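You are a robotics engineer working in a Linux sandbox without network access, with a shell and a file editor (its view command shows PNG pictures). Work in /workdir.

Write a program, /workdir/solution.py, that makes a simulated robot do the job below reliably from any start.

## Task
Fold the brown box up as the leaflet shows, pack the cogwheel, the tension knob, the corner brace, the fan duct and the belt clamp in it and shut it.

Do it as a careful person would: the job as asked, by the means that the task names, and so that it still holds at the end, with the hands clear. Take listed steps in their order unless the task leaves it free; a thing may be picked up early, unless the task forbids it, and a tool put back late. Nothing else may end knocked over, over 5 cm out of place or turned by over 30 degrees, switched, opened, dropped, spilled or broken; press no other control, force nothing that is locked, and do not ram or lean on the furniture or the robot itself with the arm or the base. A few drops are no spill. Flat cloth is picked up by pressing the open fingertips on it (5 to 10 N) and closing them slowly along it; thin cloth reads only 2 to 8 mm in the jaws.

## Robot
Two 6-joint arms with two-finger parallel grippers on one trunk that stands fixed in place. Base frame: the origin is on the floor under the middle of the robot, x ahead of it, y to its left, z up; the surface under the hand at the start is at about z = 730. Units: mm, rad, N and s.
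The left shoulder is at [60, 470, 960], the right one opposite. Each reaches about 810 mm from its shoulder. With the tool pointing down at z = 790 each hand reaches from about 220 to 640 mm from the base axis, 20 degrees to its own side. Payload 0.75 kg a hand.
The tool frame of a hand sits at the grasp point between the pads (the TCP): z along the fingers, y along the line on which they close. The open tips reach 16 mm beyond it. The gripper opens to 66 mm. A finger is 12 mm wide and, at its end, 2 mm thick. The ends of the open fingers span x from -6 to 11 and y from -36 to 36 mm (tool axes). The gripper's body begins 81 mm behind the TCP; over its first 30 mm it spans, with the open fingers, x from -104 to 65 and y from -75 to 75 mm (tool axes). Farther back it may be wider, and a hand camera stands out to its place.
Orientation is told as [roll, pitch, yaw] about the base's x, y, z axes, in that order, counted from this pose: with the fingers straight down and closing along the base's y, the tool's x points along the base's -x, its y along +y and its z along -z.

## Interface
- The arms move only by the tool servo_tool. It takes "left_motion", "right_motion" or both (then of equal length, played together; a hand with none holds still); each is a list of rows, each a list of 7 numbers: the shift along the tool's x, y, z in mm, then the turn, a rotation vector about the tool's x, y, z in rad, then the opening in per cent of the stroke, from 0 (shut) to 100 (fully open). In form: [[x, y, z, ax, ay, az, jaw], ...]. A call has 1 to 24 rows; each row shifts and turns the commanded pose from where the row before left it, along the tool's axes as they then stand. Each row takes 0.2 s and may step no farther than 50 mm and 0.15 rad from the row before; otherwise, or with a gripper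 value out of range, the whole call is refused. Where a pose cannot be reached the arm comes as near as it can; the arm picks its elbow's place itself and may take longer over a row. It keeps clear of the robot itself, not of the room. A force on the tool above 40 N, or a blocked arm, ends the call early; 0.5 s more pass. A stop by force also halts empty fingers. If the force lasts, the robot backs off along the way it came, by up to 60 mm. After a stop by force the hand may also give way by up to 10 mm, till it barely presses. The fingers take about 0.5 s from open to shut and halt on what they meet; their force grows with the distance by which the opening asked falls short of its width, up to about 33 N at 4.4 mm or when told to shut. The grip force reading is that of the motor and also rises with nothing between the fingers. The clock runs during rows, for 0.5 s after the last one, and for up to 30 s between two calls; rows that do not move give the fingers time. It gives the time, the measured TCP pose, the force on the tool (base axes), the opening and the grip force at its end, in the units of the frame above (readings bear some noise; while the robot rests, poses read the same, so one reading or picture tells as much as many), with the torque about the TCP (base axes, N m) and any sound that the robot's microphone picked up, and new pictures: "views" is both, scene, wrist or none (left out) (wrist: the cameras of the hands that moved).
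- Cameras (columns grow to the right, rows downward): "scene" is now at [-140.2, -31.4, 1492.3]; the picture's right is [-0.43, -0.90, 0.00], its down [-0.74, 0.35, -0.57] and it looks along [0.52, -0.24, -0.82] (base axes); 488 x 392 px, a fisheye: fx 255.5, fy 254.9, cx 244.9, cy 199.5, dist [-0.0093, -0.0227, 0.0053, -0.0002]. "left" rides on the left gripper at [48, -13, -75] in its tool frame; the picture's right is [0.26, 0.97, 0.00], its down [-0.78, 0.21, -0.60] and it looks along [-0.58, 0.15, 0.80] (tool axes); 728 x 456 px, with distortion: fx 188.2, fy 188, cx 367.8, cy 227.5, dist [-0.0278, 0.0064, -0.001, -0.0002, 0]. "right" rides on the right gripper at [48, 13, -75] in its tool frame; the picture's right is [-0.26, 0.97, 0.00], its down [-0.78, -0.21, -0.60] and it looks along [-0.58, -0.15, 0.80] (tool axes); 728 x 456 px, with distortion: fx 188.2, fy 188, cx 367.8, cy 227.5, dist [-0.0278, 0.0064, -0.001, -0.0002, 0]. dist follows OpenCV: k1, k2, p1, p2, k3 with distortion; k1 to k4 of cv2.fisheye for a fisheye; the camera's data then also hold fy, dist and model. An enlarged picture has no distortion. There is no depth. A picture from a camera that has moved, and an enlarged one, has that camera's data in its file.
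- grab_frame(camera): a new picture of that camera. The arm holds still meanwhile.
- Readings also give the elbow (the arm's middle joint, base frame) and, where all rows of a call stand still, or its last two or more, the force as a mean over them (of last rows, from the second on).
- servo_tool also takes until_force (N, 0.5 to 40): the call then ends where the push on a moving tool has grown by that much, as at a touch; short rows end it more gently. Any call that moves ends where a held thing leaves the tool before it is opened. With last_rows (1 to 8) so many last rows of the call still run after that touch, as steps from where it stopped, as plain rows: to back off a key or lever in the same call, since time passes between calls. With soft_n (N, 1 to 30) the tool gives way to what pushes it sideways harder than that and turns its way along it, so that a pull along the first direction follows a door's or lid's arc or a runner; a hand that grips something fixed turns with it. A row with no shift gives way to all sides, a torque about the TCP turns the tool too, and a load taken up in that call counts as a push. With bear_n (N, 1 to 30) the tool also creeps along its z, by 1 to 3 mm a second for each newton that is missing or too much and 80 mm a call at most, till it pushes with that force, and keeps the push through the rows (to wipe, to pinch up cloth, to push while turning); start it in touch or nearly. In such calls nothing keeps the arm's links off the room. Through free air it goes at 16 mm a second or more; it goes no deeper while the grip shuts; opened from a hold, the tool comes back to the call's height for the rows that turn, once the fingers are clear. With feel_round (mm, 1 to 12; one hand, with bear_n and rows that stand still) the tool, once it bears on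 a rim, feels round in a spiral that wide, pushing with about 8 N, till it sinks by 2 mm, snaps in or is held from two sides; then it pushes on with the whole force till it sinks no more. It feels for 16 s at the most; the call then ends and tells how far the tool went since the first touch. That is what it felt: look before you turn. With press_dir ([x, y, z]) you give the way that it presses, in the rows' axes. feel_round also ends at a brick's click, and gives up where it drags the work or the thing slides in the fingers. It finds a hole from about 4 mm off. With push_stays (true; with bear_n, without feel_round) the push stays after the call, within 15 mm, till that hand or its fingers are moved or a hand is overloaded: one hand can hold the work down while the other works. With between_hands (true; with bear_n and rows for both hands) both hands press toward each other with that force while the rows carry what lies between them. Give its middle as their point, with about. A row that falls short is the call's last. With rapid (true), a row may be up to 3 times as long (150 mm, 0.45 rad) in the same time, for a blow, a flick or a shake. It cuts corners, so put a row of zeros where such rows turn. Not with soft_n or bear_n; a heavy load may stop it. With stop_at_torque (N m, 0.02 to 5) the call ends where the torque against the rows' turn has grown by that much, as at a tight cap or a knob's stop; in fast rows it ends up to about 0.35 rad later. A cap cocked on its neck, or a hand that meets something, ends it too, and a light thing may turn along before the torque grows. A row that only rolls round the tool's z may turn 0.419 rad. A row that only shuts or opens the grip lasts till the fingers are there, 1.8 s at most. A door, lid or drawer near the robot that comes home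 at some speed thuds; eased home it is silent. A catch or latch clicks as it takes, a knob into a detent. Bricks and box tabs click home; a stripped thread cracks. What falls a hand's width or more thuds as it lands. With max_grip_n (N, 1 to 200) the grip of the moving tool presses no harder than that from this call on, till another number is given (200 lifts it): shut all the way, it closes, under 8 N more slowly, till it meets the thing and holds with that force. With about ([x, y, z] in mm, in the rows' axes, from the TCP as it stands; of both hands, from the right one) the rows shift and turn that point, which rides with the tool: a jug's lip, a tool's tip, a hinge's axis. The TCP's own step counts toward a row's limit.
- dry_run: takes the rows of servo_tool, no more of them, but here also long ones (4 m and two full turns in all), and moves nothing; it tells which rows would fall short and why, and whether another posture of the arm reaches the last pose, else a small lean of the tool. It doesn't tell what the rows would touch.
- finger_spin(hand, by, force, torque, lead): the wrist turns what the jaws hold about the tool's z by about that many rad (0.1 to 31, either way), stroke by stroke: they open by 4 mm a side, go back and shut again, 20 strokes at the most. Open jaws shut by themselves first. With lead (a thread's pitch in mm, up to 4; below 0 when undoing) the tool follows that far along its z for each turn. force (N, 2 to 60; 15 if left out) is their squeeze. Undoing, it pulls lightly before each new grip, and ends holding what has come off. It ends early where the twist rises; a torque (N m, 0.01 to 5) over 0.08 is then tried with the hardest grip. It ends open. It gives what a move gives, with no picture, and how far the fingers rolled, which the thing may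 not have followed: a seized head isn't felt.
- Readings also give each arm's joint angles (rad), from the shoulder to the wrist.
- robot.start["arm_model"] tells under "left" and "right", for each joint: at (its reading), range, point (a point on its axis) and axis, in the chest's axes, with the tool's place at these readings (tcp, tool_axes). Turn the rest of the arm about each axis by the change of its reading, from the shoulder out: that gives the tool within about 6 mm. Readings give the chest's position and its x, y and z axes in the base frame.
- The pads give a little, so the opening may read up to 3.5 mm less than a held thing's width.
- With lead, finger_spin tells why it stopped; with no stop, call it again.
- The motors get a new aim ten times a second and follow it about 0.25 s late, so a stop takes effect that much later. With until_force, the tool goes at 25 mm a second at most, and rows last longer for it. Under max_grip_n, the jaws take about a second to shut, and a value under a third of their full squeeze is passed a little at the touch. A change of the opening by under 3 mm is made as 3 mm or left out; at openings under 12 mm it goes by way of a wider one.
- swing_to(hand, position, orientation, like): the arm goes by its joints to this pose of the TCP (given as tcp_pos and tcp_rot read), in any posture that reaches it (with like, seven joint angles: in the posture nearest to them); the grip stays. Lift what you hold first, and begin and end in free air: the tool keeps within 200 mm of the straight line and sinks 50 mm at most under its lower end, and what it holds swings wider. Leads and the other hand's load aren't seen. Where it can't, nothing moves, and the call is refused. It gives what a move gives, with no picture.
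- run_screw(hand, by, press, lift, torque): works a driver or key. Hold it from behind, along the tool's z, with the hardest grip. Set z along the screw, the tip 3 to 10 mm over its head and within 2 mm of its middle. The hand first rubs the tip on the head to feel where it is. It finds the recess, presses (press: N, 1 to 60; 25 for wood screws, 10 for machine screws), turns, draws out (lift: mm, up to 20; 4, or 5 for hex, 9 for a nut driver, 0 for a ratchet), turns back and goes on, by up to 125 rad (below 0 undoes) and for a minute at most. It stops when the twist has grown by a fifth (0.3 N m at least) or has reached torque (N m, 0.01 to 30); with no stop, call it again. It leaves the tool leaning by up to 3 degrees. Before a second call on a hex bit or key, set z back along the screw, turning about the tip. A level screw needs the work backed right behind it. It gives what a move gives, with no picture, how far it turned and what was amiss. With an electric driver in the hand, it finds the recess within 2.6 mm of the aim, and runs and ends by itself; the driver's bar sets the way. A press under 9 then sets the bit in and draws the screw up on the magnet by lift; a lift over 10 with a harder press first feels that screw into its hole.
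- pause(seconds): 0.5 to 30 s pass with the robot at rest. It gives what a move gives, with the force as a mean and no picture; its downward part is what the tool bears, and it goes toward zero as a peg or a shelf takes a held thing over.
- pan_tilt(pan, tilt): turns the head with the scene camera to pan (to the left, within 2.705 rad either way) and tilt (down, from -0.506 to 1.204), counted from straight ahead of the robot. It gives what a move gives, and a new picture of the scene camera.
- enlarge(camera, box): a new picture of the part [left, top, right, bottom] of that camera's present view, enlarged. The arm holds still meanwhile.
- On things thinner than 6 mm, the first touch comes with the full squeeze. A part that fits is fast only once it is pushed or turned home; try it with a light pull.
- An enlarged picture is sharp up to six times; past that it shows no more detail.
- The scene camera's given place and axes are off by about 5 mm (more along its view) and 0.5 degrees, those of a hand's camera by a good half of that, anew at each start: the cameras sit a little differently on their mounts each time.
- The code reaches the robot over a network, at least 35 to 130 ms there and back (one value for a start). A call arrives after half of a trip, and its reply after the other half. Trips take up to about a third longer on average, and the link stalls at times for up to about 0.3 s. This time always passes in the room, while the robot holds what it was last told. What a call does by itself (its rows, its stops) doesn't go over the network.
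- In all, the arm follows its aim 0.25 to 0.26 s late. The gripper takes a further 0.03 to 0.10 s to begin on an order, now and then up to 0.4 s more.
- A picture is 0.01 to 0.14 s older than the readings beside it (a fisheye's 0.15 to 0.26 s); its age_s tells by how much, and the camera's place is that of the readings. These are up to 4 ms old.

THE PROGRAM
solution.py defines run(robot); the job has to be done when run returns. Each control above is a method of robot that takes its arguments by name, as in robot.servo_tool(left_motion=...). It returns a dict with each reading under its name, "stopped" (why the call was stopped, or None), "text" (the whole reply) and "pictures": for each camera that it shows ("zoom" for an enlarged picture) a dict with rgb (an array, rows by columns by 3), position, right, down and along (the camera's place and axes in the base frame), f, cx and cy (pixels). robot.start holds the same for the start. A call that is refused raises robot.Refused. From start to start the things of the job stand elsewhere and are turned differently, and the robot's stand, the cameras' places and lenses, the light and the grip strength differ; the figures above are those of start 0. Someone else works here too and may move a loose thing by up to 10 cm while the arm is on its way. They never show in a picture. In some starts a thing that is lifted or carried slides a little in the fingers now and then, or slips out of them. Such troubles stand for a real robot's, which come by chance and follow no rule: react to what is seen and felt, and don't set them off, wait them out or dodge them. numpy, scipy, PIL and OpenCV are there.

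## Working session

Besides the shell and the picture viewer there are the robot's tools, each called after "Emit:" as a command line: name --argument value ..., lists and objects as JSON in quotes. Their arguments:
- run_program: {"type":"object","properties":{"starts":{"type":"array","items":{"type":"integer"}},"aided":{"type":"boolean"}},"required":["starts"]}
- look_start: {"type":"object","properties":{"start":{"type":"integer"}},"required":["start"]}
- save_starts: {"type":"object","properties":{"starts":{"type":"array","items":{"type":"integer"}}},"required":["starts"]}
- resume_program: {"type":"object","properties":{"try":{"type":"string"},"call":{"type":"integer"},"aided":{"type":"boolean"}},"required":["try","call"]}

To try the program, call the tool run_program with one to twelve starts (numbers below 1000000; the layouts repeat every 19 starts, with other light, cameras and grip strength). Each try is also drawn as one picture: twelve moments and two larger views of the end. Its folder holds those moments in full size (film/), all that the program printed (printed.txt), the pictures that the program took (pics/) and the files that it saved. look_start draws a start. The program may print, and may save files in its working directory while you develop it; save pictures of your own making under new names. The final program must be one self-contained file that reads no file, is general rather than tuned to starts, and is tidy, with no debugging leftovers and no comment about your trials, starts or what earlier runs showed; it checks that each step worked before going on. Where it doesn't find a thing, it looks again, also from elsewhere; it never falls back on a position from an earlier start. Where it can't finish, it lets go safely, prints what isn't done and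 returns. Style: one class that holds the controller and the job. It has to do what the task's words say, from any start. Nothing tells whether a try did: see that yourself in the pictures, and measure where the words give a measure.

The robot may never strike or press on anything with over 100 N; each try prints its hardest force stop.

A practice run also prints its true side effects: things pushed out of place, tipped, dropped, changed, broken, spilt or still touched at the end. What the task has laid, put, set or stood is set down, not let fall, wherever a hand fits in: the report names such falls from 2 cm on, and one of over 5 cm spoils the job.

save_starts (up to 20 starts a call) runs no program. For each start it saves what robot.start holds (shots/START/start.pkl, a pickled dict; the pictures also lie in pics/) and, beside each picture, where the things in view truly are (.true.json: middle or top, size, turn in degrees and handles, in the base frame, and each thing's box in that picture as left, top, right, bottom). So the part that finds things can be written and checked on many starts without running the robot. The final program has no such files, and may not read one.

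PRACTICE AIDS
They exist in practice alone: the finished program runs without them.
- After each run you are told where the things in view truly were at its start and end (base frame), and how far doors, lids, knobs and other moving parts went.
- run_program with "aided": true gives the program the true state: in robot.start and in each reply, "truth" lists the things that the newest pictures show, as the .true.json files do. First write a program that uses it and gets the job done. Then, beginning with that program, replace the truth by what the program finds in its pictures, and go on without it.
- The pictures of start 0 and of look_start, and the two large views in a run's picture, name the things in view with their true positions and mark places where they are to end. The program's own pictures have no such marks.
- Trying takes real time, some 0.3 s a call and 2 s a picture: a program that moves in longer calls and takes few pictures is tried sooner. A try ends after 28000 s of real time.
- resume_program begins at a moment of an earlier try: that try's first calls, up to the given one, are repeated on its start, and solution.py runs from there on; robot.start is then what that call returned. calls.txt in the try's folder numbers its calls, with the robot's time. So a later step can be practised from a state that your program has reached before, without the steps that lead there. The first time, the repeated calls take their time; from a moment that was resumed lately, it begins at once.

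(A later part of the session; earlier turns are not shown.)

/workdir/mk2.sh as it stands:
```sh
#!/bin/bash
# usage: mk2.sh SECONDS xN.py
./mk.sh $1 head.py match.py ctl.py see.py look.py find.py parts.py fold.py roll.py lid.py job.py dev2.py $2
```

```bash
cd /workdir; cat src/fold.py src/roll.py src/lid.py src/dev2.py
```

```text
    # ---- folding

    def angle(self, name):
        """How far a crease is folded; for the inner wall, its double crease."""
        return self.angles[name] + (self.angles["top"] if name == "inner" else 0)

    def panel(self, name, **angles):
        """Where a panel of the flat blank now is."""
        return self.box @ panel_frames({**self.angles, **angles})[name]

    def crease(self, name):
        """A frame at the middle of a flap's crease: x toward its free edge when flat, z up."""
        out = np.cross(Z, vec(*PANELS[name][2], 0))
        return self.box @ frame(np.array([out, np.cross(Z, out), Z]).T, (*FLAPS[name][0], 0))

    @staticmethod
    def astride(crease, outer, lean, gap, style):
        """The pose with the fingers across a crease, the outer fingertip at (x, z), leaning inward."""
        closing = vec(np.cos(lean), 0, np.sin(lean))
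        return crease @ tool_pose(vec(outer[0], 0, outer[1]) - closing * gap / 2, np.cross(Y, closing), closing, style)

    def lever(self, name, most):
        """Raises a low flap: one fingertip holds the blank down while the other lifts the flap by its edge."""
        hand, length, start = "right", FLAPS[name][1], self.angle(name)
        crease = self.crease(name) @ frame(p=(-3, 0, 0))
        inner = vec(-min(60 - length, 20), CARD)
        reach = underside(length, start) - inner
        overlap = reach[1] + reach[0] * CARD / np.hypot(*reach)

        def lean(angle):
            reach = underside(length, angle) - inner
            return np.arctan2(reach[1], reach[0]) - np.arcsin(overlap / np.hypot(*reach))

        def at(angle, style):
            gap = np.sqrt(((underside(length, angle) - inner) ** 2).sum() - overlap ** 2)
            return self.astride(crease, inner + gap * vec(np.cos(lean(angle)), np.sin(lean(angle))), lean(angle), gap, style), gap

        end = max(a for a in np.linspace(start, most, 60) if lean(a) < 32 * DEG)
        style = self.easiest(hand, lambda style: [frame(p=12 * crease[:3, 0]) @ at(start, style)[0]]
                             + [at(a, style)[0] for a in np.linspace(start, end, 3)], wrist=0.2)
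        gap = at(start, style)[1]

        def outside(x, z):
            return self.astride(crease, (inner[0] + gap + x, z), -0.1, gap, style), gap

        self.travel(hand, *outside(9, 60))
        self.move(hand, [outside(9, 6)], rest=1)
        self.move(hand, [outside(9, -0.5)], 20, rest=1)
        crease = raised(crease, np.clip(self.pose(hand)[2, 3] - outside(9, 0)[0][2, 3], -1, 3))
        self.move(hand, [outside(9, 0.6), outside(0, 0.3)], 25, rest=1)
        T = raised(at(start, style)[0], -0.5)
        self.move(hand, [(T, gap), (T, gap), (T, gap, -5 * Z), (T, gap, -17 * Z)], 25, rest=2)
        press = -(17 + np.clip(22 - self.now[hand + "_wrist_force"][2], 0, 10)) * Z - 2 * crease[:3, 0]
        self.move(hand, [at(start, style) + (press,)])
        self.play({hand: [(self.aim[hand], max(gap - 12, 0), press)] * 3}, grip=13)
        way = [at(start + (end - start) * s ** 2.2, style) for s in np.linspace(0.1, 1, 24)]
        self.move(hand, [(T, max(gap - 12, 0), press) for T, gap in way], 40, grip=13)
        self.now = self.robot.pause(seconds=5)
        self.move(hand, [(at(end, style)[0], self.now[hand + "_width"], press / 4)], rest=1, grip=3)
        self.back_off(hand)

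    def draw(self, name):
        """Draws the blank outward with a fingertip against the slope of a raised flap."""
        crease = self.crease(name)
        style = self.easiest("right", lambda style: [self.astride(crease, (x, 5), 0, 0, style) for x in (0, 50)])
        low, far = (self.astride(crease, (x, CARD + 1), 0, 0, style) for x in (0, 50))
        self.travel("right", raised(low, 60), 0)
        self.move("right", [(raised(low, 8), 0)], 100)
        self.move("right", [(low, 0), (low, 0, -2 * Z), (far, 0, -2 * Z), (raised(far, 50), 0)], 40)

    def scoop(self, name, style):
        """Closes the fingers on a raised flap and so sets it upright; tells how far from the crease the tips are."""
        hand, length, start, crease = "right", FLAPS[name][1], self.angle(name), self.crease(name)
        bite = min(underside(length, start)[1] - 4.5, 16)

        def at(angle, before=0, beyond=0):
            edge = underside(length, angle)
            height = edge[1] - bite
            inner = (height - CARD / 2) / np.tan(angle) - CARD / 2 / np.sin(angle)
            gap = max(edge[0] - inner, CARD) + before + beyond
            return self.astride(crease, (max(edge[0], inner + CARD) + beyond, height), 0, gap, style), gap

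        T, gap = at(start, 9, 7)
        self.travel(hand, raised(T, 55), gap)
        self.move(hand, [(T, gap)], 80, rest=1)
        self.move(hand, [(at(a)[0], (at(a)[1] - 6) * (at(a)[1] > 19), -np.interp(a / DEG, (40, 60), (0, 4)) * Z)
                         for a in np.linspace(start, np.pi / 2, 8)], 25, rest=2)
        return length - bite

    def tip_over(self, name, style, radius, peak):
        """Bends a pinched flap over to `peak`, holds it till it has set, and lets go of it upright."""
        hand, crease, steep = "right", self.crease(name), 133 * DEG

        def at(angle, push=5):
            lean = min(angle, steep) - np.pi / 2
            gap = CARD + 10 * np.tan(angle - np.pi / 2 - lean)
            return self.astride(crease, underside(radius, angle), lean, gap, style), 0, -push * Z

        def reached():
            x, _, z = apply(np.linalg.inv(crease) @ self.pose(hand), (0, style[0] * self.now[hand + "_width"] / 2, TIP))
            return np.arctan2(z - CARD / 2, x) + np.arcsin(CARD / 2 / radius)

        self.move(hand, [at(a) for a in np.linspace(np.pi / 2, min(peak, steep), 5)[1:]], 50, rest=1)
        if peak > steep:
            self.move(hand, [at(steep, 10)])
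            push = 14
            for _ in range(4):
                self.move(hand, [at(peak, push)], 20, rest=2, grip=8)
                missing = (peak - reached()) / DEG
                if missing < 1.5 or push >= 28:
                    break
                push = min(push + 2 + 0.8 * missing, 28)
        self.now = self.robot.pause(seconds=14)
        self.move(hand, [at(a) for a in np.linspace(min(peak, steep), 95 * DEG, 4)], 50)
        T = at(95 * DEG)[0]
        self.move(hand, [(T, 18), (T, 18), (T @ frame(p=(0, 0, -40)), 18)], 80)

    def stand_up(self, name, peak):
        crease, length = self.crease(name), FLAPS[name][1]
        style = self.easiest("right", lambda style: [self.astride(crease, tip, lean * DEG, gap, style) for tip, lean, gap in (
            ((length + 3, 5), 0, 50), ((2, 22), 0, 3), ((-10, 20), 22, 3), ((-18, 15), 43, 5))])
        self.tip_over(name, style, self.scoop(name, style), peak)

    def turn_ear(self, name, peak):
        """Pinches an ear from above, turns it in to `peak`, holds it till it has set and lets go."""
        hand, start, push = "right", self.angle(name), -6 * Z
        _, (_, y), axis, _ = PANELS[name]
        k = 1 if name[-1] == "+" else -1

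        def at(angle, style, bearing=0):
            T = self.panel(name, **{name: angle}) @ tool_pose(vec(k * 116, y + axis[0] * 30, CARD / 2), -k * X, Z, style)
            return about(apply(T, Z * 8), self.box[:3, 0] * axis[0] * bearing * DEG) @ T

        def path(style):
            above = [at(a, style) @ frame(p=(0, 0, -45)) for a in (start, np.pi / 2)]
            return [above[0], *(at(a, style) for a in np.linspace(start, peak, 6)), above[1]]

        if min(self.strain_of(hand, path((flip, 0))) for flip in (1, -1)) > 2.5:
            peak = min(peak, start + 125 * DEG)                      # the wrist can't roll all the way at once
        style = self.easiest(hand, path)
        T = at(start, style)
        self.travel(hand, T @ frame(p=(0, 0, -45)), 26)
        self.move(hand, [(T, 26)], 80, rest=1)
        self.move(hand, [(T, 0), (T, 0), (T, 0), (T, 0, push)], 40)
        # a slight twist presses the box's other end on the table, so that it doesn't turn along
        self.move(hand, [(at(a, style, 5), 0, push) for a in np.linspace(start, peak, 9)], 50, rest=1)
        self.now = self.robot.pause(seconds=14)
        self.move(hand, [(at(a, style), 0, push) for a in np.linspace(peak, 92 * DEG, 4)[1:]], 60)
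        T = at(92 * DEG, style)
        self.move(hand, [(T, 0), (T, 18), (T, 18), (T @ frame(p=(0, 0, -40)), 18)], 80)

    def shift(self, goal):
        """Slides the box to `goal` by its far side wall."""
        hand, push = "right", -3 * Z

        def at(s, style):
            return blend(self.box, goal, s) @ tool_pose(vec(86.5, 0, 27), -Z, X, style)

        style = self.easiest(hand, lambda style: [at(s, style) for s in (0, 0.5, 1)])
        T, end = at(0, style), at(1, style)
        self.travel(hand, raised(T, 60), 30)
        self.move(hand, [(T, 30)], 80, rest=1)
        self.move(hand, [(T, 0), (T, 0), (T, 0), (T, 0, push)], 40)
        self.move(hand, [(at(s, style), 0, push) for s in np.linspace(0, 1, 5)[1:]], 60, rest=1)
        self.box = goal
        self.move(hand, [(end, 30), (end, 30), (raised(end, 60), 30)], 100)

    def in_box(self, y, z, lean, style):
        """A pose over the box's middle line, closing across the box and leaning toward its front."""
        return self.box @ tool_pose(vec(0, y, z), vec(0, -np.sin(lean), -np.cos(lean)), X, style)

    def pin(self, hand, T, gap, force):
        """Sets the fingertips down at T and leaves them pressing."""
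        self.travel(hand, raised(T, 70), gap)
        self.move(hand, [(raised(T, 8), gap)], 100)
        self.move(hand, [(T, gap), (T, gap, -force * Z)], 30, rest=3)

    def unpin(self, hand):
        T = self.pose_at(hand, self.aim[hand])
        self.move(hand, [(T, None), (raised(T, 70), None)], 100)

    def press(self, y, z, force):
        """Presses on the box from above with both fingertips, wide apart."""
        style = self.easiest("right", lambda style: [self.in_box(y, z + up, 0, style) for up in (0, 70)], tilts=(0, 10, -10, 20, -20))
        self.pin("right", self.in_box(y, z, 0, style), 60, force)
        self.unpin("right")

    def front_crease(self):
        return self.box @ frame(np.array([Y, -X, Z]).T, (0, 81.5, 0))

    @staticmethod
    def on_inner(front, fold, y):
        """(x, z) from the front crease of a point on the inner wall's outer face."""
        return apply(panel_frames(front_angles(front, fold))["inner"], (0, y, 0))[1:] - (81.5, 0)

    def with_floor_held(self, step):
        self.pin("right", self.in_box(-40, CARD, -0.5, (1, 0)), 8, 24)
        step()
        self.unpin("right")

    def lift_front(self):
        """Gets a finger under the raised edge of the inner wall and bends the front wall up with it."""
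        hand, crease, gap = "left", self.front_crease(), 56
        edge = self.on_inner(self.angle("front"), self.angle("inner"), 176)
        arc = [self.on_inner(a * DEG, 22 * DEG, 156) for a in np.linspace(25, 92, 8)]
        style = self.easiest(hand, lambda style: [self.astride(crease, tip, -40 * DEG, gap, style) for tip in (edge, arc[4], arc[-1])])

        def at(tip):
            return self.astride(crease, tip, -40 * DEG, gap, style), gap

        self.travel(hand, *at((edge[0] + 15, 60)))
        self.move(hand, [at((edge[0] + 10, 8))], rest=1)
        self.move(hand, [at((edge[0] + 8, 1.5)) + (-3 * Z,), at((edge[0] - 0.8 * edge[1] - 2, 1.5))], 25, rest=1)
        self.move(hand, [at((edge[0] - 17, max(22, edge[1] + 5)))], 30)
        self.move(hand, [at(tip) for tip in arc if tip[1] > edge[1]], 40)
        self.now = self.robot.pause(seconds=4)
        self.move(hand, [at(arc[5]), at(arc[3]), at((90, 70)), at((100, 120))], 60)

    def follow(self, hand, waypoints, speed=30):
        """Goes through [(pose, gap, push), ...] against a resistance, aiming the farther ahead the more the tool trails."""
        ahead = np.zeros(3)
        for T, gap, push in waypoints:
            for _ in range(3):
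                self.move(hand, [(frame(p=ahead) @ T, gap, push)], speed, rest=1)
                missing = apply(T - self.pose(hand), Z * TIP)
                ahead = np.clip(ahead + 0.7 * missing, -12, 12)
                if np.linalg.norm(missing) < 3:
                    break
        return ahead

    def roll_front(self):
        """Sweeps the inner wall over the top of the front wall, squeezes the two together and drags the tabs down.

        The fingertip first bears near the double crease, so that the crease that is farther from it folds too."""
        hand, crease = "left", self.front_crease()
        start, fold = self.angle("front"), self.angle("inner")

        def at(front, fold, style):
            y = np.interp(fold / DEG, (105, 154), (148, 170))
            tip = self.on_inner(front, fold, y) + (2 * max(np.cos(fold), 0), 0)
            outer = self.on_inner(front, 0, 126.6)[0] + np.interp(fold / DEG, (120, 150), (9, 4))
            lean = np.interp(front + fold, np.radians((90, 180)), (-35 * DEG, 0))
            gap = np.clip((outer - tip[0]) / np.cos(lean), 14, 62)
            push = -220 / (y - 128) * (np.sin(fold) * Z + max(np.cos(fold), 0) * crease[:3, 0])
            return self.astride(crease, tip + gap * vec(np.cos(lean), np.sin(lean)), lean, gap, style), gap, push

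        def pinched(z, style):
            return self.astride(crease, (1.5, z), 0, 10, style)

        rise = [(a, fold) for a in np.linspace(start, np.pi / 2, 4)]
        over = [(np.pi / 2, b) for b in np.linspace(fold, 154 * DEG, 9)[1:]]
        style = self.easiest(hand, lambda style: [at(*a, style)[0] for a in rise[::3] + over[1::3]] + [pinched(3, style)],
                             tilts=(0, 10, -10, 20, -20))
        first, gap, _ = at(start - 16 * DEG, fold, style)
        self.travel(hand, frame(p=15 * crease[:3, 0] + 45 * Z) @ first, gap)
        self.move(hand, [(first, gap)], 80)
        self.move(hand, [at(*a, style)[:2] for a in rise], 40)
        ahead = frame(p=self.follow(hand, [at(*a, style) for a in over]) * (0, 0, 1))
        for z in (12, 9, 6):
            self.move(hand, [(ahead @ pinched(z, style), 0, -6 * Z)], 25, rest=4)
            if self.now[hand + "_width"] < 11:
                break
        for grip in (20, 14, 10, 7):
            self.move(hand, [(pinched(3, style), 0, -22 * Z)], 40, rest=2, grip=grip)
        self.move(hand, [(pinched(3, style), 24, -10 * Z)], 20, rest=2)
        self.move(hand, [(pinched(3, style), 24), (pinched(70, style), 24)], 80)

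    def with_front_held(self, step):
        """The left fingertips hold the box by its front wall, where they also lead the flap in."""
        self.pin("left", self.in_box(74, 50, 28 * DEG, (-1, 0)), 50, 22)
        step()
        if self.push["left"].any():
            self.unpin("left")

    def lift_lid(self):
        """Raises the lid by its flap till the creases keep it off the table."""
        hand, flap = "right", self.angle("flap")

        def at(s, style):
            return (self.panel("flap", back=45 * DEG * s, lid=20 * DEG * s, flap=flap + (72 * DEG - flap) * s)
                    @ tool_pose(vec(0, -298, CARD / 2), Y, Z, style))

        style = self.easiest(hand, lambda style: [at(s, style) for s in (0, 0.5, 1)])
        T = at(0, style)
        self.travel(hand, T @ frame(p=(0, 0, -50)), 30)
        self.move(hand, [(T, 30), (T, 0)], 80, rest=3)
        self.move(hand, [(at(s, style), 0) for s in np.linspace(0, 1, 7)[1:]], 60)
        self.now = self.robot.pause(seconds=5)
        T = at(0.45, style)
        self.move(hand, [(at(0.75, style), 0), (T, 0), (T, 30), (T, 30), (T @ frame(p=(0, 0, -45)), 30)], 80)

    def behind_lid(self, tips):
        """Waypoints for the right fingertips, wide apart and pointing at the box from behind, at these (y, z)."""
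        return [(self.in_box(y, z, -40 * DEG, (1, 0)), 50) for y, z in tips]

    def tilt_lid(self, most):
        """Gets the fingers under the end of the lid and pushes it up till it stays half raised."""
        back, lid = self.angle("back"), self.angle("lid")
        end, under = on_lid(back, lid, -279), on_lid(back, lid, -255, 45)
        under[1] = max(under[1], 10)
        start = np.arctan2(end[1], -81.5 - end[0])
        arc = [(-81.5 - r * np.cos(a), r * np.sin(a)) for a, r in zip(np.linspace(start, most, 7), np.linspace(172, 140, 7))]
        self.travel("right", *self.behind_lid([(end[0] - 50, end[1] + 60)])[0])
        self.move("right", self.behind_lid([(end[0] - 50, under[1]), under]), 100)
        self.move("right", self.behind_lid(arc), 50, rest=1)
        self.now = self.robot.pause(seconds=5)
        self.move("right", self.behind_lid([arc[4], arc[2], (end[0] - 50, arc[1][1]), (end[0] - 50, 170)]), 100)

    def close_lid(self):
        """Pushes the back wall up from low down, strokes the lid over and presses it shut."""
        behind = min(on_lid(self.angle("back"), self.angle("lid"), -279)[0], -127) - 55
        rising = [(-150, 10), (-134, 31), (-119, 47), (-100, 56), (-86, 60)]
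        over = [on_lid(90 * DEG, a * DEG, y, clear) for a, y, clear in (
            (12, -202, 8), (28, -202, 7), (45, -202, 6), (60, -212, 5), (72, -226, 4), (82, -238, 4))]
        self.travel("right", *self.behind_lid([(behind, 160)])[0])
        self.move("right", self.behind_lid([(behind, 10)]), 100)
        self.move("right", self.behind_lid(rising), 45)
        self.move("right", self.behind_lid([rising[-1]]), rest=10)
        self.move("right", self.behind_lid(over), 45, rest=2)
        self.unpin("left")
        (T, gap), = self.behind_lid([on_lid(90 * DEG, 91 * DEG, -243, 2)])
        self.follow("right", [(T, gap, -4 * Z)])
        self.now = self.robot.pause(seconds=5)
        self.unpin("right")

import pickle, os, time, sys, traceback
np.set_printoptions(precision=1, suppress=True, linewidth=220)
TN={'left side':'side+','right side':'side-','left front ear':'front ear+','right front ear':'front ear-','left back ear':'back ear+','right back ear':'back ear-','front wall':'front','wall top':'top','inner wall':'inner','back wall':'back','lid':'lid','left lid wing':'wing+','right lid wing':'wing-','lid flap':'flap'}
TRUST=False; TRACE=False; CHUNK=6; ZMAX=300; FULL=0; OFF=np.zeros(2)
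sys.stdout=open('log.txt','w',buffering=1)
class Spy:
    def __init__(s,robot,n0=0): s.r=robot; s.start=robot.start; s.Refused=robot.Refused; s.n=n0; s.truth={}; s.note(robot.start)
    def note(s,r):
        s.fresh={t['name']:t for t in (r.get('truth') or [])}; s.truth.update(s.fresh)
    def __getattr__(s,name):
        def f(**k):
            try: r=getattr(s.r,name)(**k)
            except s.Refused as e: s.n+=1; print('   !! refused',s.n,name,e); raise
            s.n+=1; s.note(r)
            if r.get('stopped'): print('   !!',s.n,name,r['stopped'][:110])
            elif name=='servo_tool':
                extra=[l[:150] for l in r['text'].split('\n') if not l.startswith(('stops so far','clock','left_','right_','chest','head','left joints','right joints'))]
                if extra: print('   ::',s.n,extra)
            return r
        return f
def tbox(tr):
    b=tr['brown box']; return on_table(*(b['centre'][:2]+OFF),np.radians((b['yaw']+360)%360-180))
def tangles(tr):
    A={TN[k[10:]]:v['now']*DEG for k,v in tr.items() if k[10:] in TN}
    if 'lid' in A and 'brown box' in tr and tr['brown box lid']['centre'][2]>740:
        c=apply(np.linalg.inv(tbox(tr)),np.array(tr['brown box lid']['centre'])+(*OFF,0)); l=A['lid']
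        A['back']=np.arctan2(c[2]-1.5,-c[1]-81.5)-np.arctan2(76*np.sin(l),45.5+76*np.cos(l))
    return A
def bstr(B): return f"({B[0,3]:.0f},{B[1,3]:.0f},{rotvec(B[:3,:3])[2]/DEG:.1f})"
class Dev(BoxPacker):
    busy=False; QUIET=(); LIMIT=999
    def __init__(s,robot): super().__init__(Spy(robot))
    def save(s,tag):
        d={k:v for k,v in s.__dict__.items() if k not in('robot','LIMIT','QUIET','busy')}; d['_n']=s.robot.n; d['_truth']=s.robot.truth
        d['now']={k:v for k,v in s.now.items() if k!='pictures'}; d['plain']={c:{**p,'rgb':np.zeros(p['rgb'].shape[:2]+(0,))} for c,p in s.plain.items()}
        pickle.dump(d,open(f'st_{tag}.pkl','wb'))
    @classmethod
    def load(c,robot,run,tag):
        d=pickle.load(open(f'/workdir/runs/{run}/st_{tag}.pkl','rb')); s=c.__new__(c); s.robot=Spy(robot,d.pop('_n')); s.robot.truth={**d.pop('_truth'),**s.robot.truth}; s.stowed={}; s.__dict__.update(d)
        if os.path.exists(f'/workdir/runs/{run}/st_k1.pkl'): d=pickle.load(open(f'/workdir/runs/{run}/st_k1.pkl','rb')); s.off=d['box'][:2,3]-d['_truth']['brown box']['centre'][:2]
        OFF[:]=getattr(s,'off',0); s.unsure=set(HANDS); return s
    def keep(s,tag,v,**more):
        more['off']=OFF.copy()
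        pic=dict(v[0]); f=f'p{s.robot.n:04d}_{tag}'; cv2.imwrite(f+'.png',pic.pop('rgb')[:,:,::-1])
        pickle.dump(dict(view=(pic,v[1]),truth=dict(s.robot.truth),fresh=list(s.robot.fresh),box=s.box,angles=dict(s.angles),**more),open(f+'.pkl','wb'))
    def locate(s,v,name,reach,most):
        if reach<100: s.keep('S_'+name,v)
        r=super().locate(v,name,reach,most); d=np.linalg.norm((r[1]-s.box)[:2,3])
        if r[0]<0.8 or d>35: print(f'   ?? locate {s.robot.n} q {r[0]:.2f} moved {d:.0f} {bstr(r[1])}')
        return r
    def view(s,cam,pts):
        v=super().view(cam,pts); s.lastview=None
        if cam!='scene' and sys._getframe(1).f_code.co_name in('examine','look_inside'): s.keep('W_'+sys._getframe(1).f_locals.get('name','inside'),v)
        return v
    def examine(s,v,name):
        ok=super().examine(v,name); tr=s.robot.truth; ks={'inner':('front','top','inner'),'lid':('back','lid'),'base':()}.get(name,(name,))
        t=f"{s.robot.n} t{s.now['clock']:.0f} {name} {bstr(s.box)} {[round(s.angles[k]/DEG) for k in ks]}"
        if 'brown box' in tr:
            E=np.linalg.inv(tbox(tr))@s.box; T=[round(tangles(tr).get(k,0)/DEG) for k in ks]
            if any(abs(a-s.angles[k]/DEG)>3.5 for a,k in zip(T,ks)): t+=f'true{T}'
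            if np.linalg.norm(E[:2,3])>3 or abs(rotvec(E[:3,:3])[2])>1.2*DEG: t+=f' err{bstr(E)}'
        if min(s.agreements)<0.6: t+=f' q {[round(100*float(a)) for a in s.agreements]}'
        print(t.replace(', ',',')); return ok
    def find_part(s,name,view,grid,colours):
        r=super().find_part(name,view,grid,colours); t=s.robot.truth.get(name)
        if len(grid)<400:
            s.keep('P_'+name,view); print(f"      {name}: ", 'none' if not r else bstr(r[0])+(' block' if r[1] is not PARTS[name][2] else ''), (t['centre'][:2]+OFF,t['yaw'],t['tilt']) if t else '')
        elif name=='cogwheel': s.keep('V',view)
        return r
    def attempt(s,step,*a):
        s.save(str(s.robot.n)); nm=step.__name__+' '+' '.join(x if isinstance(x,str) else x.__name__ for x in a if isinstance(x,str) or callable(x))
        if step.__name__=='carry': nm+=f' tilt {np.arccos(-a[2][2,2])/DEG:.0f} w {a[3]:.0f} from {bstr(s.parts[a[0]][0])} to {a[4][:3,3]}'
        def told(*a):
            try: step(*a)
            except Stopped as e: f=[f for f in traceback.extract_tb(e.__traceback__) if f.name not in ('told','with_floor_held','with_front_held','<lambda>','stand_up')][0]; print('   STOP',f.name,f.line[:60],'' if 'stopped' in str(e) else e); raise
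        s.LIMIT-=1
        if s.LIMIT<0: raise Unfinished('limit')
        print('   >',s.robot.n,nm); s.busy=step.__name__ not in s.QUIET; r=super().attempt(told,*a); s.busy=False; return r
    def play(s,tracks,grip=200,**o):
        if not TRACE or not s.busy: return super().play(tracks,grip,**o)
        n=max(map(len,tracks.values())); low=all(s.pose_at(h,t[-1][0])[2,3]<TABLE+ZMAX for h,t in tracks.items()) and sys._getframe(1).f_code.co_name!='travel' and sys._getframe(2).f_code.co_name not in('pin','back_off','park')
        k=max(1,round(n/CHUNK)) if low else 1
        for i in range(k):
            try: super().play({h:t[i*n//k:(i+1)*n//k] for h,t in tracks.items()},grip,**o,**({'views':'scene'} if low else {}))
            finally:
                for h in tracks if low else ():
                    B=tbox(s.robot.truth); T=np.linalg.inv(B)@s.pose(h); w=s.now[h+'_width']/2; A=tangles(s.robot.truth); r=lambda v:','.join(f'{x:.0f}' for x in v)
                    a,b=apply(T,[0,w,TIP]),apply(T,[0,-w,TIP]); tips=f'{r(a[1:])}' if abs(a[0]-b[0])>abs(a[1]-b[1]) and not FULL else f'{r(a[1-FULL:])}|{r(b[1-FULL:])}'
                    print(f"     {s.robot.n}{h[0]} {tips} w{2*w:.0f} F{r((B[:3,:3].T@np.array(s.now[h+'_wrist_force']))[1-FULL:])} {bstr(B) if bstr(B)!=getattr(s,'lastB','') else ''}",r(A.get(k,0)/DEG for k in TRACE)); s.lastB=bstr(B)
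    def go(s,first=0,last=99):
        try: s.go2(first,last); return True
        except Exception as e: print('FAILED',repr(e),[f'{f.name}:{f.line[:50]}' for f in traceback.extract_tb(e.__traceback__)][-3:])
    def step(s,f):
        def told():
            try: f()
            except (Stopped,s.robot.Refused) as e: print('   STEP STOPPED',repr(e)[:80],[f.name for f in traceback.extract_tb(e.__traceback__)]); raise
        if not any(BoxPacker.attempt(s,told) for _ in range(3)): raise Unfinished('stopped')
    def go2(s,first,last):
        for k,(n,f) in enumerate(s.steps()):
            if first<=k<=last:
                s.save(f'k{k}'); print(f'== {k} {n} (call {s.robot.n})'); s.step(f)
                if k==0 and 'brown box' in s.robot.truth: s.off=OFF[:]=(s.box-tbox(s.robot.truth))[:2,3]; print('off',OFF,bstr(s.box))
        s.robot.grab_frame(camera='scene'); print('END',f'cpu {time.process_time():.0f}',{k:round(v/DEG) for k,v in tangles(s.robot.truth).items()})
```

```bash
cd /workdir; ./mk2.sh 3000 x27.py; tail -12 solution.py; ls runs | tail -8
```

```text
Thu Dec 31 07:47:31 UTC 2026

def run(robot):
    global TRACE,CHUNK,ZMAX
    t=robot.start['clock']
    if t<1200:
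        d=Dev.load(robot,'063_start24','338'); d.angles['front']=50*DEG
        TRACE=('front','top','inner'); CHUNK=12; ZMAX=100; d.QUIET=('shift','press','carry'); d.LIMIT=4; d.go(6,6)
    else:
        d=Dev.load(robot,*(('063_start19','757') if abs(t-1810.2)<abs(t-1846.4) else ('063_start23','788'))); TRACE=('back','lid','flap'); CHUNK=10
        d.QUIET=(); d.LIMIT=5; d.go(11,11)
    TRACE=False; d.park(); robot.grab_frame(camera='scene')

062_start24
063_start19
063_start21
063_start23
063_start24
064_start24
065_start19
066_start23
```

Emit:
resume_program --try "063_start19" --call 757 --aided true

```text
start 19: the program ran to its end; ended at 2097 s after 97 calls; force stops 0; side effects: none; picture: runs/067_start19/film.png
truly, at the start (base frame, mm): brown box middle [358.0, -155.0, 731.0], turned 151.0 degrees; cogwheel middle [254.0, 258.0, 738.0], turned 2.0 degrees; brown box inside top [357.0, -156.0, 733.0], turned 151.0 degrees; tension knob middle [465.0, 136.0, 738.0], turned -57.0 degrees; corner brace middle [232.0, 28.0, 739.0], turned 146.0 degrees; fan duct middle [393.0, 99.0, 738.0], turned 47.0 degrees; belt clamp middle [322.0, 87.0, 738.0], turned 38.0 degrees; brown box front wall middle [409.0, -64.0, 731.0], turned to -0.0 degrees (shut 90.0, open 0.0); brown box right side middle [263.0, -101.0, 731.0], turned to -0.0 degrees (shut 90.0, open 0.0); brown box right front ear middle [316.0, -8.0, 731.0], turned to -0.0 degrees (shut 90.0, open 0.0); brown box wall top middle [422.0, -41.0, 731.0], turned to -0.0 degrees (shut 90.0, open 0.0); brown box inner wall middle [434.0, -19.0, 731.0], turned to -0.0 degrees (shut 90.0, open 0.0); bed spacer middle [340.0, 325.0, 738.0], turned -90.0 degrees; brown box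 back wall middle [307.0, -246.0, 731.0], turned to -0.0 degrees (shut 90.0, open 0.0); top bearing middle [275.0, 310.0, 735.0], turned -90.0 degrees; brown box left side middle [453.0, -208.0, 731.0], turned to 0.0 degrees (shut 90.0, open 0.0)
truly, at the end (base frame, mm): brown box middle [341.0, -9.0, 731.0], turned 180.0 degrees; cogwheel middle [389.0, -43.0, 741.0], turned 139.0 degrees; brown box inside top [341.0, -11.0, 733.0], turned 180.0 degrees; tension knob middle [291.0, -39.0, 741.0], turned -11.0 degrees; corner brace middle [295.0, 20.0, 742.0], turned -179.0 degrees; fan duct middle [341.0, -13.0, 741.0], turned 90.0 degrees; belt clamp middle [389.0, 16.0, 741.0], turned -179.0 degrees; bed spacer middle [340.0, 375.0, 738.0], turned -90.0 degrees; bed spacer middle [340.0, 425.0, 738.0], turned -90.0 degrees; bed spacer middle [340.0, 325.0, 738.0], turned -90.0 degrees; bed plate middle [265.0, 395.0, 734.0], turned -94.0 degrees; top bearing middle [275.0, 310.0, 735.0], turned -90.0 degrees; bed arm middle [432.0, 374.0, 744.0], turned -88.0 degrees; hand knob middle [215.0, 310.0, 739.0], turned -90.0 degrees; lift base middle [360.0, 560.0, 755.0], turned -90.0 degrees; top bridge middle [220.0, 560.0, 738.0], turned -88.0 degrees
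truly, parts that move: brown box front wall turns from 90 (shut) to 0 (open) degrees: -0 at the start, -0.1 to 92.8 on the way, 89.4 at the end; brown box right side turns from 90 (shut) to 0 (open) degrees: -0 at the start, -0 to 146.4 on the way, 89.6 at the end; brown box right front ear turns from 90 (shut) to 0 (open) degrees: -0 at the start, -24 to 148.3 on the way, 89.6 at the end; brown box wall top turns from 90 (shut) to 0 (open) degrees: -0 at the start, -0 to 97.5 on the way, 93.8 at the end; brown box inner wall turns from 90 (shut) to 0 (open) degrees: -0 at the start, -0 to 109 on the way, 85.3 at the end; brown box back wall turns from 90 (shut) to 0 (open) degrees: -0 at the start, -0.8 to 90.6 on the way, 90.6 at the end; brown box left side turns from 90 (shut) to 0 (open) degrees: 0 at the start, 0 to 139.7 on the way, 90.4 at the end; brown box left lid wing turns from 90 (shut) to 0 (open) degrees: 0 at the start, 0 to 154.5 on the way, 92.1 at the end
```

```bash
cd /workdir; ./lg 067
```

```text
##### 067_start19 
== 11 shutting the lid (call 757) (345,-13,-0.3) [0,0] > 762 with_front_held lift_lid
768r -278,22|-280,22 w2 F2,7 (344,-13,0.0) 0,0,92
769r -245,117|-247,118 w2 F-10,0  20,13,84
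770r -166,185|-167,186 w2 F-16,-1  49,14,76
772r -220,146|-248,158 w30 F-2,-8 (344,-12,0.0) 18,-1,84
773l 72,120 w50 F1,-6  18,-1,84 (344,-11,-0.0) [14,5]true[18,-1] > 779 with_front_held <lambda>
784r -261,11 w50 F-2,5 (343,-11,0.0) 18,-1,84
785r -227,81 w50 F-1,-8  35,4,84
786r -171,126 w50 F-2,-5  51,10,84
787r -91,139 w50 F-8,2 (342,-11,0.0) 82,10,84
789r -242,99 w50 F4,-5 (342,-10,0.0) 38,0,84
790r -319,171 w50 F1,-7  38,0,84
791l 72,121 w50 F2,-6  38,0,84 ?? locate 794 q 0.79 moved 2 (342,-11,1.2) (344,-9,-0.1) [26,15]true[38,0] > 797 with_front_held <lambda>
802r -247,73 w50 F-3,4  39,0,84
803r -163,137 w50 F-6,1  61,2,84
804r -79,139 w50 F-8,1  90,6,84
806r -189,132 w50 F5,-4 (341,-9,0.0) 53,2,84
807r -287,170 w50 F2,-7  43,0,84
808l 73,122 w50 F1,-6  42,0,84 ?? locate 811 q 0.70 moved 1 (343,-9,2.8) ?? locate 811 q 0.70 moved 1 (343,-9,2.8) (342,-8,-0.0) [1,45]true[42,0] q [44,71] > 814 with_front_held <lambda>
819r -249,61 w50 F-4,4  43,0,84
820r -162,138 w50 F-6,-0  62,2,84
821r -66,139 w50 F-9,2  91,12,84
823r -189,133 w50 F5,-4 (341,-8,0.0) 54,2,84
824r -284,170 w50 F-0,-8  44,0,84
825l 71,121 w50 F2,-7 (341,-8,-1.0) 43,0,84 ?? locate 828 q 0.79 moved 1 (342,-8,0.4) (342,-7,-0.3) [39,5]true[43,0] > 831 with_front_held close_lid
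836r -278,12 w50 F-2,6 (340,-8,-1.0) 44,0,84
837r -208,12 w50 F-4,5  44,0,84
838r -137,26 w50 F-2,-6  62,2,84
839r -86,60 w50 F-8,4  91,3,84
840r -85,61 w50 F-8,5  91,4,84
841r -41,110 w50 F-11,3 (340,-7,-1.0) 90,33,84
842r 27,70 w50 F-10,5  91,78,108
843l 76,121 w50 F1,-7 (340,-11,-1.0) 90,79,96
844r 35,46 w50 F-9,4  91,91,91
845r 38,46 w50 F-9,4  91,91,91
847r 40,121 w50 F-1,-6 (340,-10,0.0) 83,67,91 (340,-9,-0.3) [56,50]true[53,55] FAILED Unfinished('limit') ['told:try: f()', 'shut:self.attempt(self.with_front_held, self.close_lid)', "attempt:if s.LIMIT<0: raise Unfinished('limit')"]
```

View /workdir/runs/067_start19/film.png

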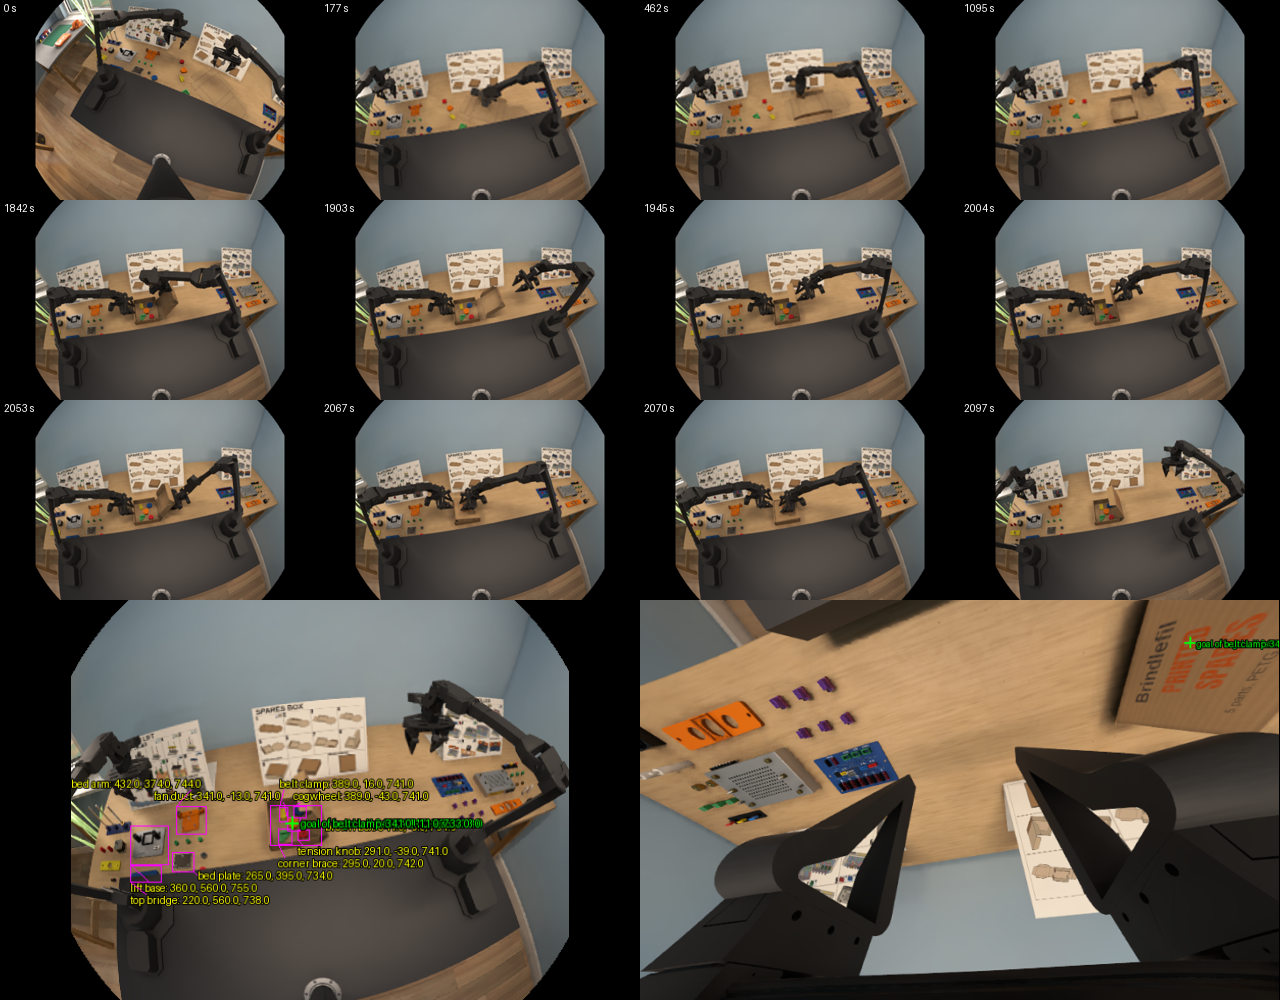

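```bash
cd /workdir; ls runs | grep -E '^05[3-6]|^061'; for r in runs/055* runs/061*; do echo "## $r"; ls $r | head -20 | tr '\n' ' '; echo; f=$r/log.txt; [ -f $f ] || f=$r/printed.txt; tail -32 $f | cut -c1-230; done
```

```text
053_start18
054_start18
055_start18
056_start18
061_start1
## runs/055_start18
calls.txt film film.png p01_up.pkl p01_up.png p02_end.pkl p02_end.png pics printed.txt solution.py 
336 =>  box [392.0, -118.0, 731.0] 0.0 tilt 0 | lid=90 flap=89 top=91 inner=88 front=89 wing-=93 wing+=88 front ear-=90 side+=89
  336 left gone R[ 0.6 25.8 58.4] F[-3.8 -4.3  3.4] L[-61.6 518.1 281.4] F[ 9.6 -4.1  2.3] box [392.0, -118.0, 731.0] -180.0 0 [87, 90, 89, 88, 93]
  337 up R[ 0.2 24.4 96.8] F[-1.3 -0.8 -7.8] L[-62.5 518.9 280.8] F[ 9.4 -3.2  1.7] box [392.0, -118.0, 731.0] -180.0 0 [87, 90, 89, 88, 93]
340 =>  box [392.0, -118.0, 731.0] 0.0 tilt 0 | lid=90 top=91 flap=89 inner=88 front=89 wing+=88 wing-=93 front ear-=90 side+=89
  340 later R[ 0.2 24.4 96.8] F[-1.3 -0.8 -7.8] L[-62.5 518.9 280.8] F[ 9.4 -3.2  1.7] box [392.0, -118.0, 731.0] -180.0 0 [87, 90, 89, 88, 93]
  342 press 3 R[-2.9 49.6 45.5] F[-0.4  0.1  3.4] L[-63.9 519.6 281.3] F[ 3.6 -1.5 -1.3] box [392.0, -118.0, 731.0] -180.0 0 [87, 94, 86, 88, 93]
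  343 up R[ -1.3  51.9 105.9] F[-1.1 -2.  -6.9] L[-63.9 519.6 281.3] F[ 3.  -0.4 -1.7] box [392.0, -118.0, 731.0] -180.0 0 [87, 94, 86, 88, 93]
  345 press 8 R[-2.2 47.6 44.7] F[-0.3 -1.4  4.1] L[-64.  519.6 281.9] F[ 3.5 -1.3 -0.4] box [392.0, -118.0, 731.0] -180.0 0 [87, 94, 85, 88, 93]
  346 up R[ -1.9  49.3 107. ] F[-2.5 -1.4 -6. ] L[-65.  519.9 281.8] F[ 2.6 -1.3  0.2] box [392.0, -118.0, 731.0] -180.0 0 [87, 94, 85, 88, 93]
  348 press 15 R[-3.5 47.7 42.6] F[ 4.5  4.2 12. ] L[-64.9 520.3 281.8] F[ 3.2 -1.3 -0.6] box [392.0, -119.0, 731.0] -180.0 0 [87, 95, 84, 88, 93]
  349 up R[ -1.5  50.4 105.1] F[-2.5 -1.7 -7.3] L[-65.  520.3 282.4] F[ 1.4 -1.5 -0.9] box [392.0, -119.0, 731.0] -180.0 0 [87, 95, 84, 88, 93]
  352 press 25 R[-3.2 47.5 42.6] F[ 7.   9.3 22. ] L[-65.  520.3 282.4] F[ 1.9  0.  -0.9] box [392.0, -119.0, 731.0] -180.0 0 [87, 95, 84, 88, 93]
  353 up R[ -2.4  48.7 106.1] F[-1.3 -1.9 -6.5] L[-65.  520.3 282.4] F[1.4 0.  0.1] box [392.0, -119.0, 731.0] -180.0 0 [87, 95, 85, 88, 93]
356 =>  box [392.0, -119.0, 731.0] 0.0 tilt 0 | back ear-=90 back=87
  356 end R[ -63.5 -279.3  283. ] F[10.   3.9  2.6] L[-65.  521.3 282.6] F[ 1.5 -0.6 -0.5] box [392.0, -119.0, 731.0] -180.0 0 [87, 95, 85, 88, 93]
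{'brown box': None, 'brown box inside': None, 'tension knob': None, 'fan duct': None, 'belt clamp': None, 'brown box wall top': 91.0, 'brown box lid': 95.1, 'brown box lid flap': 84.6, 'brown box front wall': 89.4, 'brown box inne
## runs/061_start1
calls.txt film film.png log.txt p0358_S_inner.pkl p0358_S_inner.png p0360_W_inner.pkl p0360_W_inner.png p0366_S_inner.pkl p0366_S_inner.png p0368_W_inner.pkl p0368_W_inner.png p0370_S_wing+.pkl p0370_S_wing+.png p0372_W_wing+.pkl p0372_W_wing+.png p0387_S_wing+.pkl p0387_S_wing+.png p0389_W_wing+.pkl p0389_W_wing+.png 
582 t1317 base (380,-158,1.0) []
   > 584 carry belt clamp left tilt 0 w 24 from (406,112,178.0) to [440. 140. 751.]
      belt clamp:  (405,112,2.0) (array([403.8, 111.2]), 2.0, 0)
599 t1345 base (380,-158,1.0) []
   > 601 shift 
610 t1368 base (336,-12,0.0) []
   > 614 carry tension knob left tilt 10 w 33 from (497,69,70.0) to [285.  -43.8 755.3]
      tension knob:  (494,69,72.0) (array([493.8,  69.2]), 29.0, 0)
628 t1398 base (336,-12,0.0) []
   > 632 carry belt clamp left tilt 0 w 24 from (440,146,118.0) to [383.8  14.2 754.5]
      belt clamp:  (438,145,120.0) (array([437.8, 145.2]), -60.0, 0)
646 t1428 base (336,-12,0.0) []
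   > 650 carry corner brace left tilt 0 w 40 from (320,164,-72.0) to [272.8  14.2 754.5]
      corner brace:  (317,164,-72.0) (array([315.8, 163.2]), -71.0, 0)
664 t1459 base (336,-12,0.0) []
   > 668 carry fan duct left tilt 0 w 40 from (404,200,-94.0) to [335.8 -14.8 754.5]
      fan duct:  (410,199,12.1) block (array([399.8, 199.2]), -89.0, 0)
   STOP carry raise Stopped(f"the {name} is not in the fingers") the fan duct is not in the fingers
679 t1484 base (336,-12,0.0) []
   > 683 carry fan duct left tilt 0 w 38 from (431,202,-94.0) to [327.8 -14.8 754.5]
      fan duct:  (429,201,-90.0) (array([427.8, 201.2]), -89.0, 0)
697 t1514 base (336,-12,0.0) []
   > 701 carry cogwheel left tilt 10 w 40 from (483,203,52.0) to [381.  -43.8 755.3]
      cogwheel:  (479,202,162.0) (array([478.8, 201.2]), 147.0, 0)
715 t1544 base (336,-12,0.0) []
== 11 shutting the lid (call 717, cpu 10)
721 t1553 lid (336,-12,0.0) [0, 0, 79, 87, 93]
   > 721 close_lid 
741 t1612 lid (336,-13,1.0) [0, 88, 90, 88, 92]
   > 741 close_lid 
755 t1646 lid (335,-13,1.0) [87, 91, 88, 88, 92]
END {'inner': 88, 'top': 91, 'front': 89, 'front ear+': 90, 'back': 87, 'side-': 90, 'lid': 91, 'flap': 88, 'wing-': 92, 'side+': 90, 'back ear-': 85, 'back ear+': 88, 'front ear-': 90, 'wing+': 88}
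```

```bash
cd /workdir; cat old/src_ctx8/lid.py; ls runs/067_start19 | head -50 | tr '\n' ' '; tail -22 runs/067_start19/calls.txt | cut -c1-200
```

```text
    def lift_lid(self):
        """Raises the lid by its flap till the back wall keeps it off the table."""
        hand = "right"

        def at(s, style):
            return self.panel("flap", back=40 * DEG * s, lid=10 * DEG * s, flap=np.pi / 2) @ tool_pose(vec(0, -298, CARD / 2), Y, Z, style)

        style = self.easiest(hand, lambda style: [at(s, style) for s in (0, 0.5, 1)])
        T = at(0, style)
        self.travel(hand, raised(T, 50), 30)
        self.move(hand, [(T, 30), (T, 0)], 80, rest=3)
        self.move(hand, [(at(s, style), 0) for s in np.linspace(0, 1, 7)[1:]], 60)
        self.now = self.robot.pause(seconds=5)
        T = at(0.5, style)
        self.move(hand, [(at(0.75, style), 0), (T, 0), (T, 30), (T, 30), (T @ frame(p=(0, 0, -45)), 30)], 80)
        self.angles.update(back=20 * DEG, lid=0.0)

    def sweep_lid(self):
        """Gets the fingers behind the lid and pushes it up, over and down."""
        hand, start = "right", (self.angle("back") + self.angle("lid")) / DEG
        _, end, height = apply(panel_frames(self.angles)["lid"], (0, -279, 0))

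        def behind(back, lid):
            clear = np.interp(back + lid, (45, 135), (9, 4))
            return apply(panel_frames({"back": back * DEG, "lid": lid * DEG})["lid"], (0, -232, -clear))[1:]

        if start < 40:
            entry = [(end - 45, height + 80), (end - 45, height + 40), (end - 35, 18), (end + 25, 18)]
        else:
            entry = [apply(panel_frames(self.angles)["lid"], (0, y, -40))[1:] for y in (-320, -232)]
        arc = [behind(*a) for a in ((35, 5), (50, 8), (65, 10), (80, 12), (90, 17), (90, 32), (90, 47), (90, 60),
                                    (88, 72), (86, 82), (86, 88), (88, 90)) if sum(a) > min(start, 170)]
        entry, arc = ([(self.in_box(y, z, -40 * DEG, (1, 0)), 50) for y, z in tips] for tips in (entry, arc))
        self.travel(hand, *entry[0])
        self.move(hand, entry[1:], 100)
        self.move(hand, arc, 45, rest=2)

    def close_lid(self):
        """Shuts the lid while the left fingers hold the box by its front wall and lead the flap in behind it."""
        self.pin("left", self.in_box(74, 50, 28 * DEG, (-1, 0)), 50, 22)
        if self.angle("back") + self.angle("lid") < 14 * DEG:
            self.lift_lid()
        self.sweep_lid()
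        self.unpin("left")
        self.unpin("right")
        self.angles.update(back=88 * DEG, lid=90 * DEG)
calls.txt film film.png log.txt p0758_S_lid.pkl p0758_S_lid.png p0761_W_lid.pkl p0761_W_lid.png p0776_S_lid.pkl p0776_S_lid.png p0778_W_lid.pkl p0778_W_lid.png p0794_S_lid.pkl p0794_S_lid.png p0796_W_lid.pkl p0796_W_lid.png p0811_S_lid.pkl p0811_S_lid.png p0813_W_lid.pkl p0813_W_lid.png p0828_S_lid.pkl p0828_S_lid.png p0830_W_lid.pkl p0830_W_lid.png p0850_S_lid.pkl p0850_S_lid.png p0852_W_lid.pkl p0852_W_lid.png pics printed.txt solution.py st_762.pkl st_779.pkl st_797.pkl st_814.pkl st_831.pkl st_853.pkl st_k11.pkl 833 2040.2 s servo_tool
834 2042.5 s servo_tool
835 2046.3 s servo_tool
836 2048.6 s servo_tool
837 2050.9 s servo_tool
838 2053.4 s servo_tool
839 2055.9 s servo_tool
840 2058.7 s servo_tool
841 2062.0 s servo_tool
842 2065.0 s servo_tool
843 2067.1 s servo_tool
844 2068.7 s servo_tool
845 2069.8 s servo_tool
846 2075.4 s pause
847 2077.3 s servo_tool
848 2081.1 s servo_tool
849 2084.8 s servo_tool
850 2084.9 s enlarge
851 2089.6 s servo_tool
852 2089.8 s enlarge
853 2093.4 s servo_tool
854 2097.0 s grab_frame
```

Emit:
resume_program --try "063_start23" --call 788 --aided true

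```text
start 23: the program ran to its end; ended at 2109 s after 92 calls; force stops 4, the hardest at 45 N; side effects: none; picture: runs/068_start23/film.png
truly, at the start (base frame, mm): brown box middle [350.0, -141.0, 731.0], turned 165.0 degrees; cogwheel middle [459.0, 105.0, 738.0], turned 20.0 degrees; brown box inside top [350.0, -142.0, 733.0], turned 165.0 degrees; tension knob middle [385.0, 124.0, 738.0], turned 110.0 degrees; corner brace middle [350.0, 237.0, 739.0], turned -96.0 degrees; fan duct middle [529.0, 185.0, 738.0], turned -88.0 degrees; belt clamp middle [307.0, 127.0, 738.0], turned -105.0 degrees; brown box front wall middle [377.0, -40.0, 731.0], turned to -0.0 degrees (shut 90.0, open 0.0); brown box right side middle [245.0, -113.0, 731.0], turned to -0.0 degrees (shut 90.0, open 0.0); brown box wall top middle [384.0, -15.0, 731.0], turned to -0.0 degrees (shut 90.0, open 0.0); bed spacer middle [390.0, 325.0, 738.0], turned -90.0 degrees; brown box right front ear middle [272.0, -10.0, 731.0], turned to -0.0 degrees (shut 90.0, open 0.0); brown box inner wall middle [390.0, 10.0, 731.0], turned to -0.0 degrees (shut 90.0, open 0.0); brown box left side middle [456.0, -169.0, 731.0], turned to 0.0 degrees (shut 90.0, open 0.0); top bearing middle [325.0, 310.0, 735.0], turned -90.0 degrees; brown box back wall middle [324.0, -242.0, 731.0], turned to -0.0 degrees (shut 90.0, open 0.0)
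truly, at the end (base frame, mm): brown box middle [338.0, 4.0, 731.0], turned 179.0 degrees; cogwheel middle [287.0, -24.0, 741.0], turned 4.0 degrees; brown box inside top [338.0, 2.0, 733.0], turned 179.0 degrees; tension knob middle [387.0, 32.0, 741.0], turned 146.0 degrees; corner brace middle [387.0, -23.0, 742.0], turned -1.0 degrees; fan duct middle [340.0, 8.0, 741.0], turned -91.0 degrees; belt clamp middle [290.0, 33.0, 741.0], turned -1.0 degrees; brown box lid flap middle [334.0, -179.0, 888.0], turned to 84.9 degrees (shut 90.0, open 0.0); bed plate middle [315.0, 395.0, 734.0], turned -94.0 degrees; bed spacer middle [390.0, 375.0, 738.0], turned -90.0 degrees; bed spacer middle [390.0, 425.0, 738.0], turned -90.0 degrees; bed spacer middle [390.0, 325.0, 738.0], turned -90.0 degrees; top bearing middle [325.0, 310.0, 735.0], turned -90.0 degrees; hand knob middle [265.0, 310.0, 739.0], turned -90.0 degrees; brown box lid middle [334.0, -158.0, 811.0], turned to 46.5 degrees (shut 90.0, open 0.0); bed arm middle [482.0, 374.0, 744.0], turned -88.0 degrees
truly, parts that move: brown box front wall turns from 90 (shut) to 0 (open) degrees: -0 at the start, -0.1 to 91.1 on the way, 89.4 at the end; brown box right side turns from 90 (shut) to 0 (open) degrees: -0 at the start, -0 to 142.6 on the way, 89.8 at the end; brown box wall top turns from 90 (shut) to 0 (open) degrees: -0 at the start, -0 to 97.3 on the way, 93.8 at the end; brown box right front ear turns from 90 (shut) to 0 (open) degrees: -0 at the start, -13.6 to 146.2 on the way, 89.6 at the end; brown box inner wall turns from 90 (shut) to 0 (open) degrees: -0 at the start, -0.1 to 109.3 on the way, 85.3 at the end; brown box left side turns from 90 (shut) to 0 (open) degrees: 0 at the start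, 0 to 143.2 on the way, 90.2 at the end; brown box back wall turns from 90 (shut) to 0 (open) degrees: -0 at the start, -1.2 to 43.8 on the way, 43.8 at the end; brown box lid flap turns from 90 (shut) to 0 (open) degrees: 0 at the start, 0 to 157.7 on the way, 84.9 at the end
```

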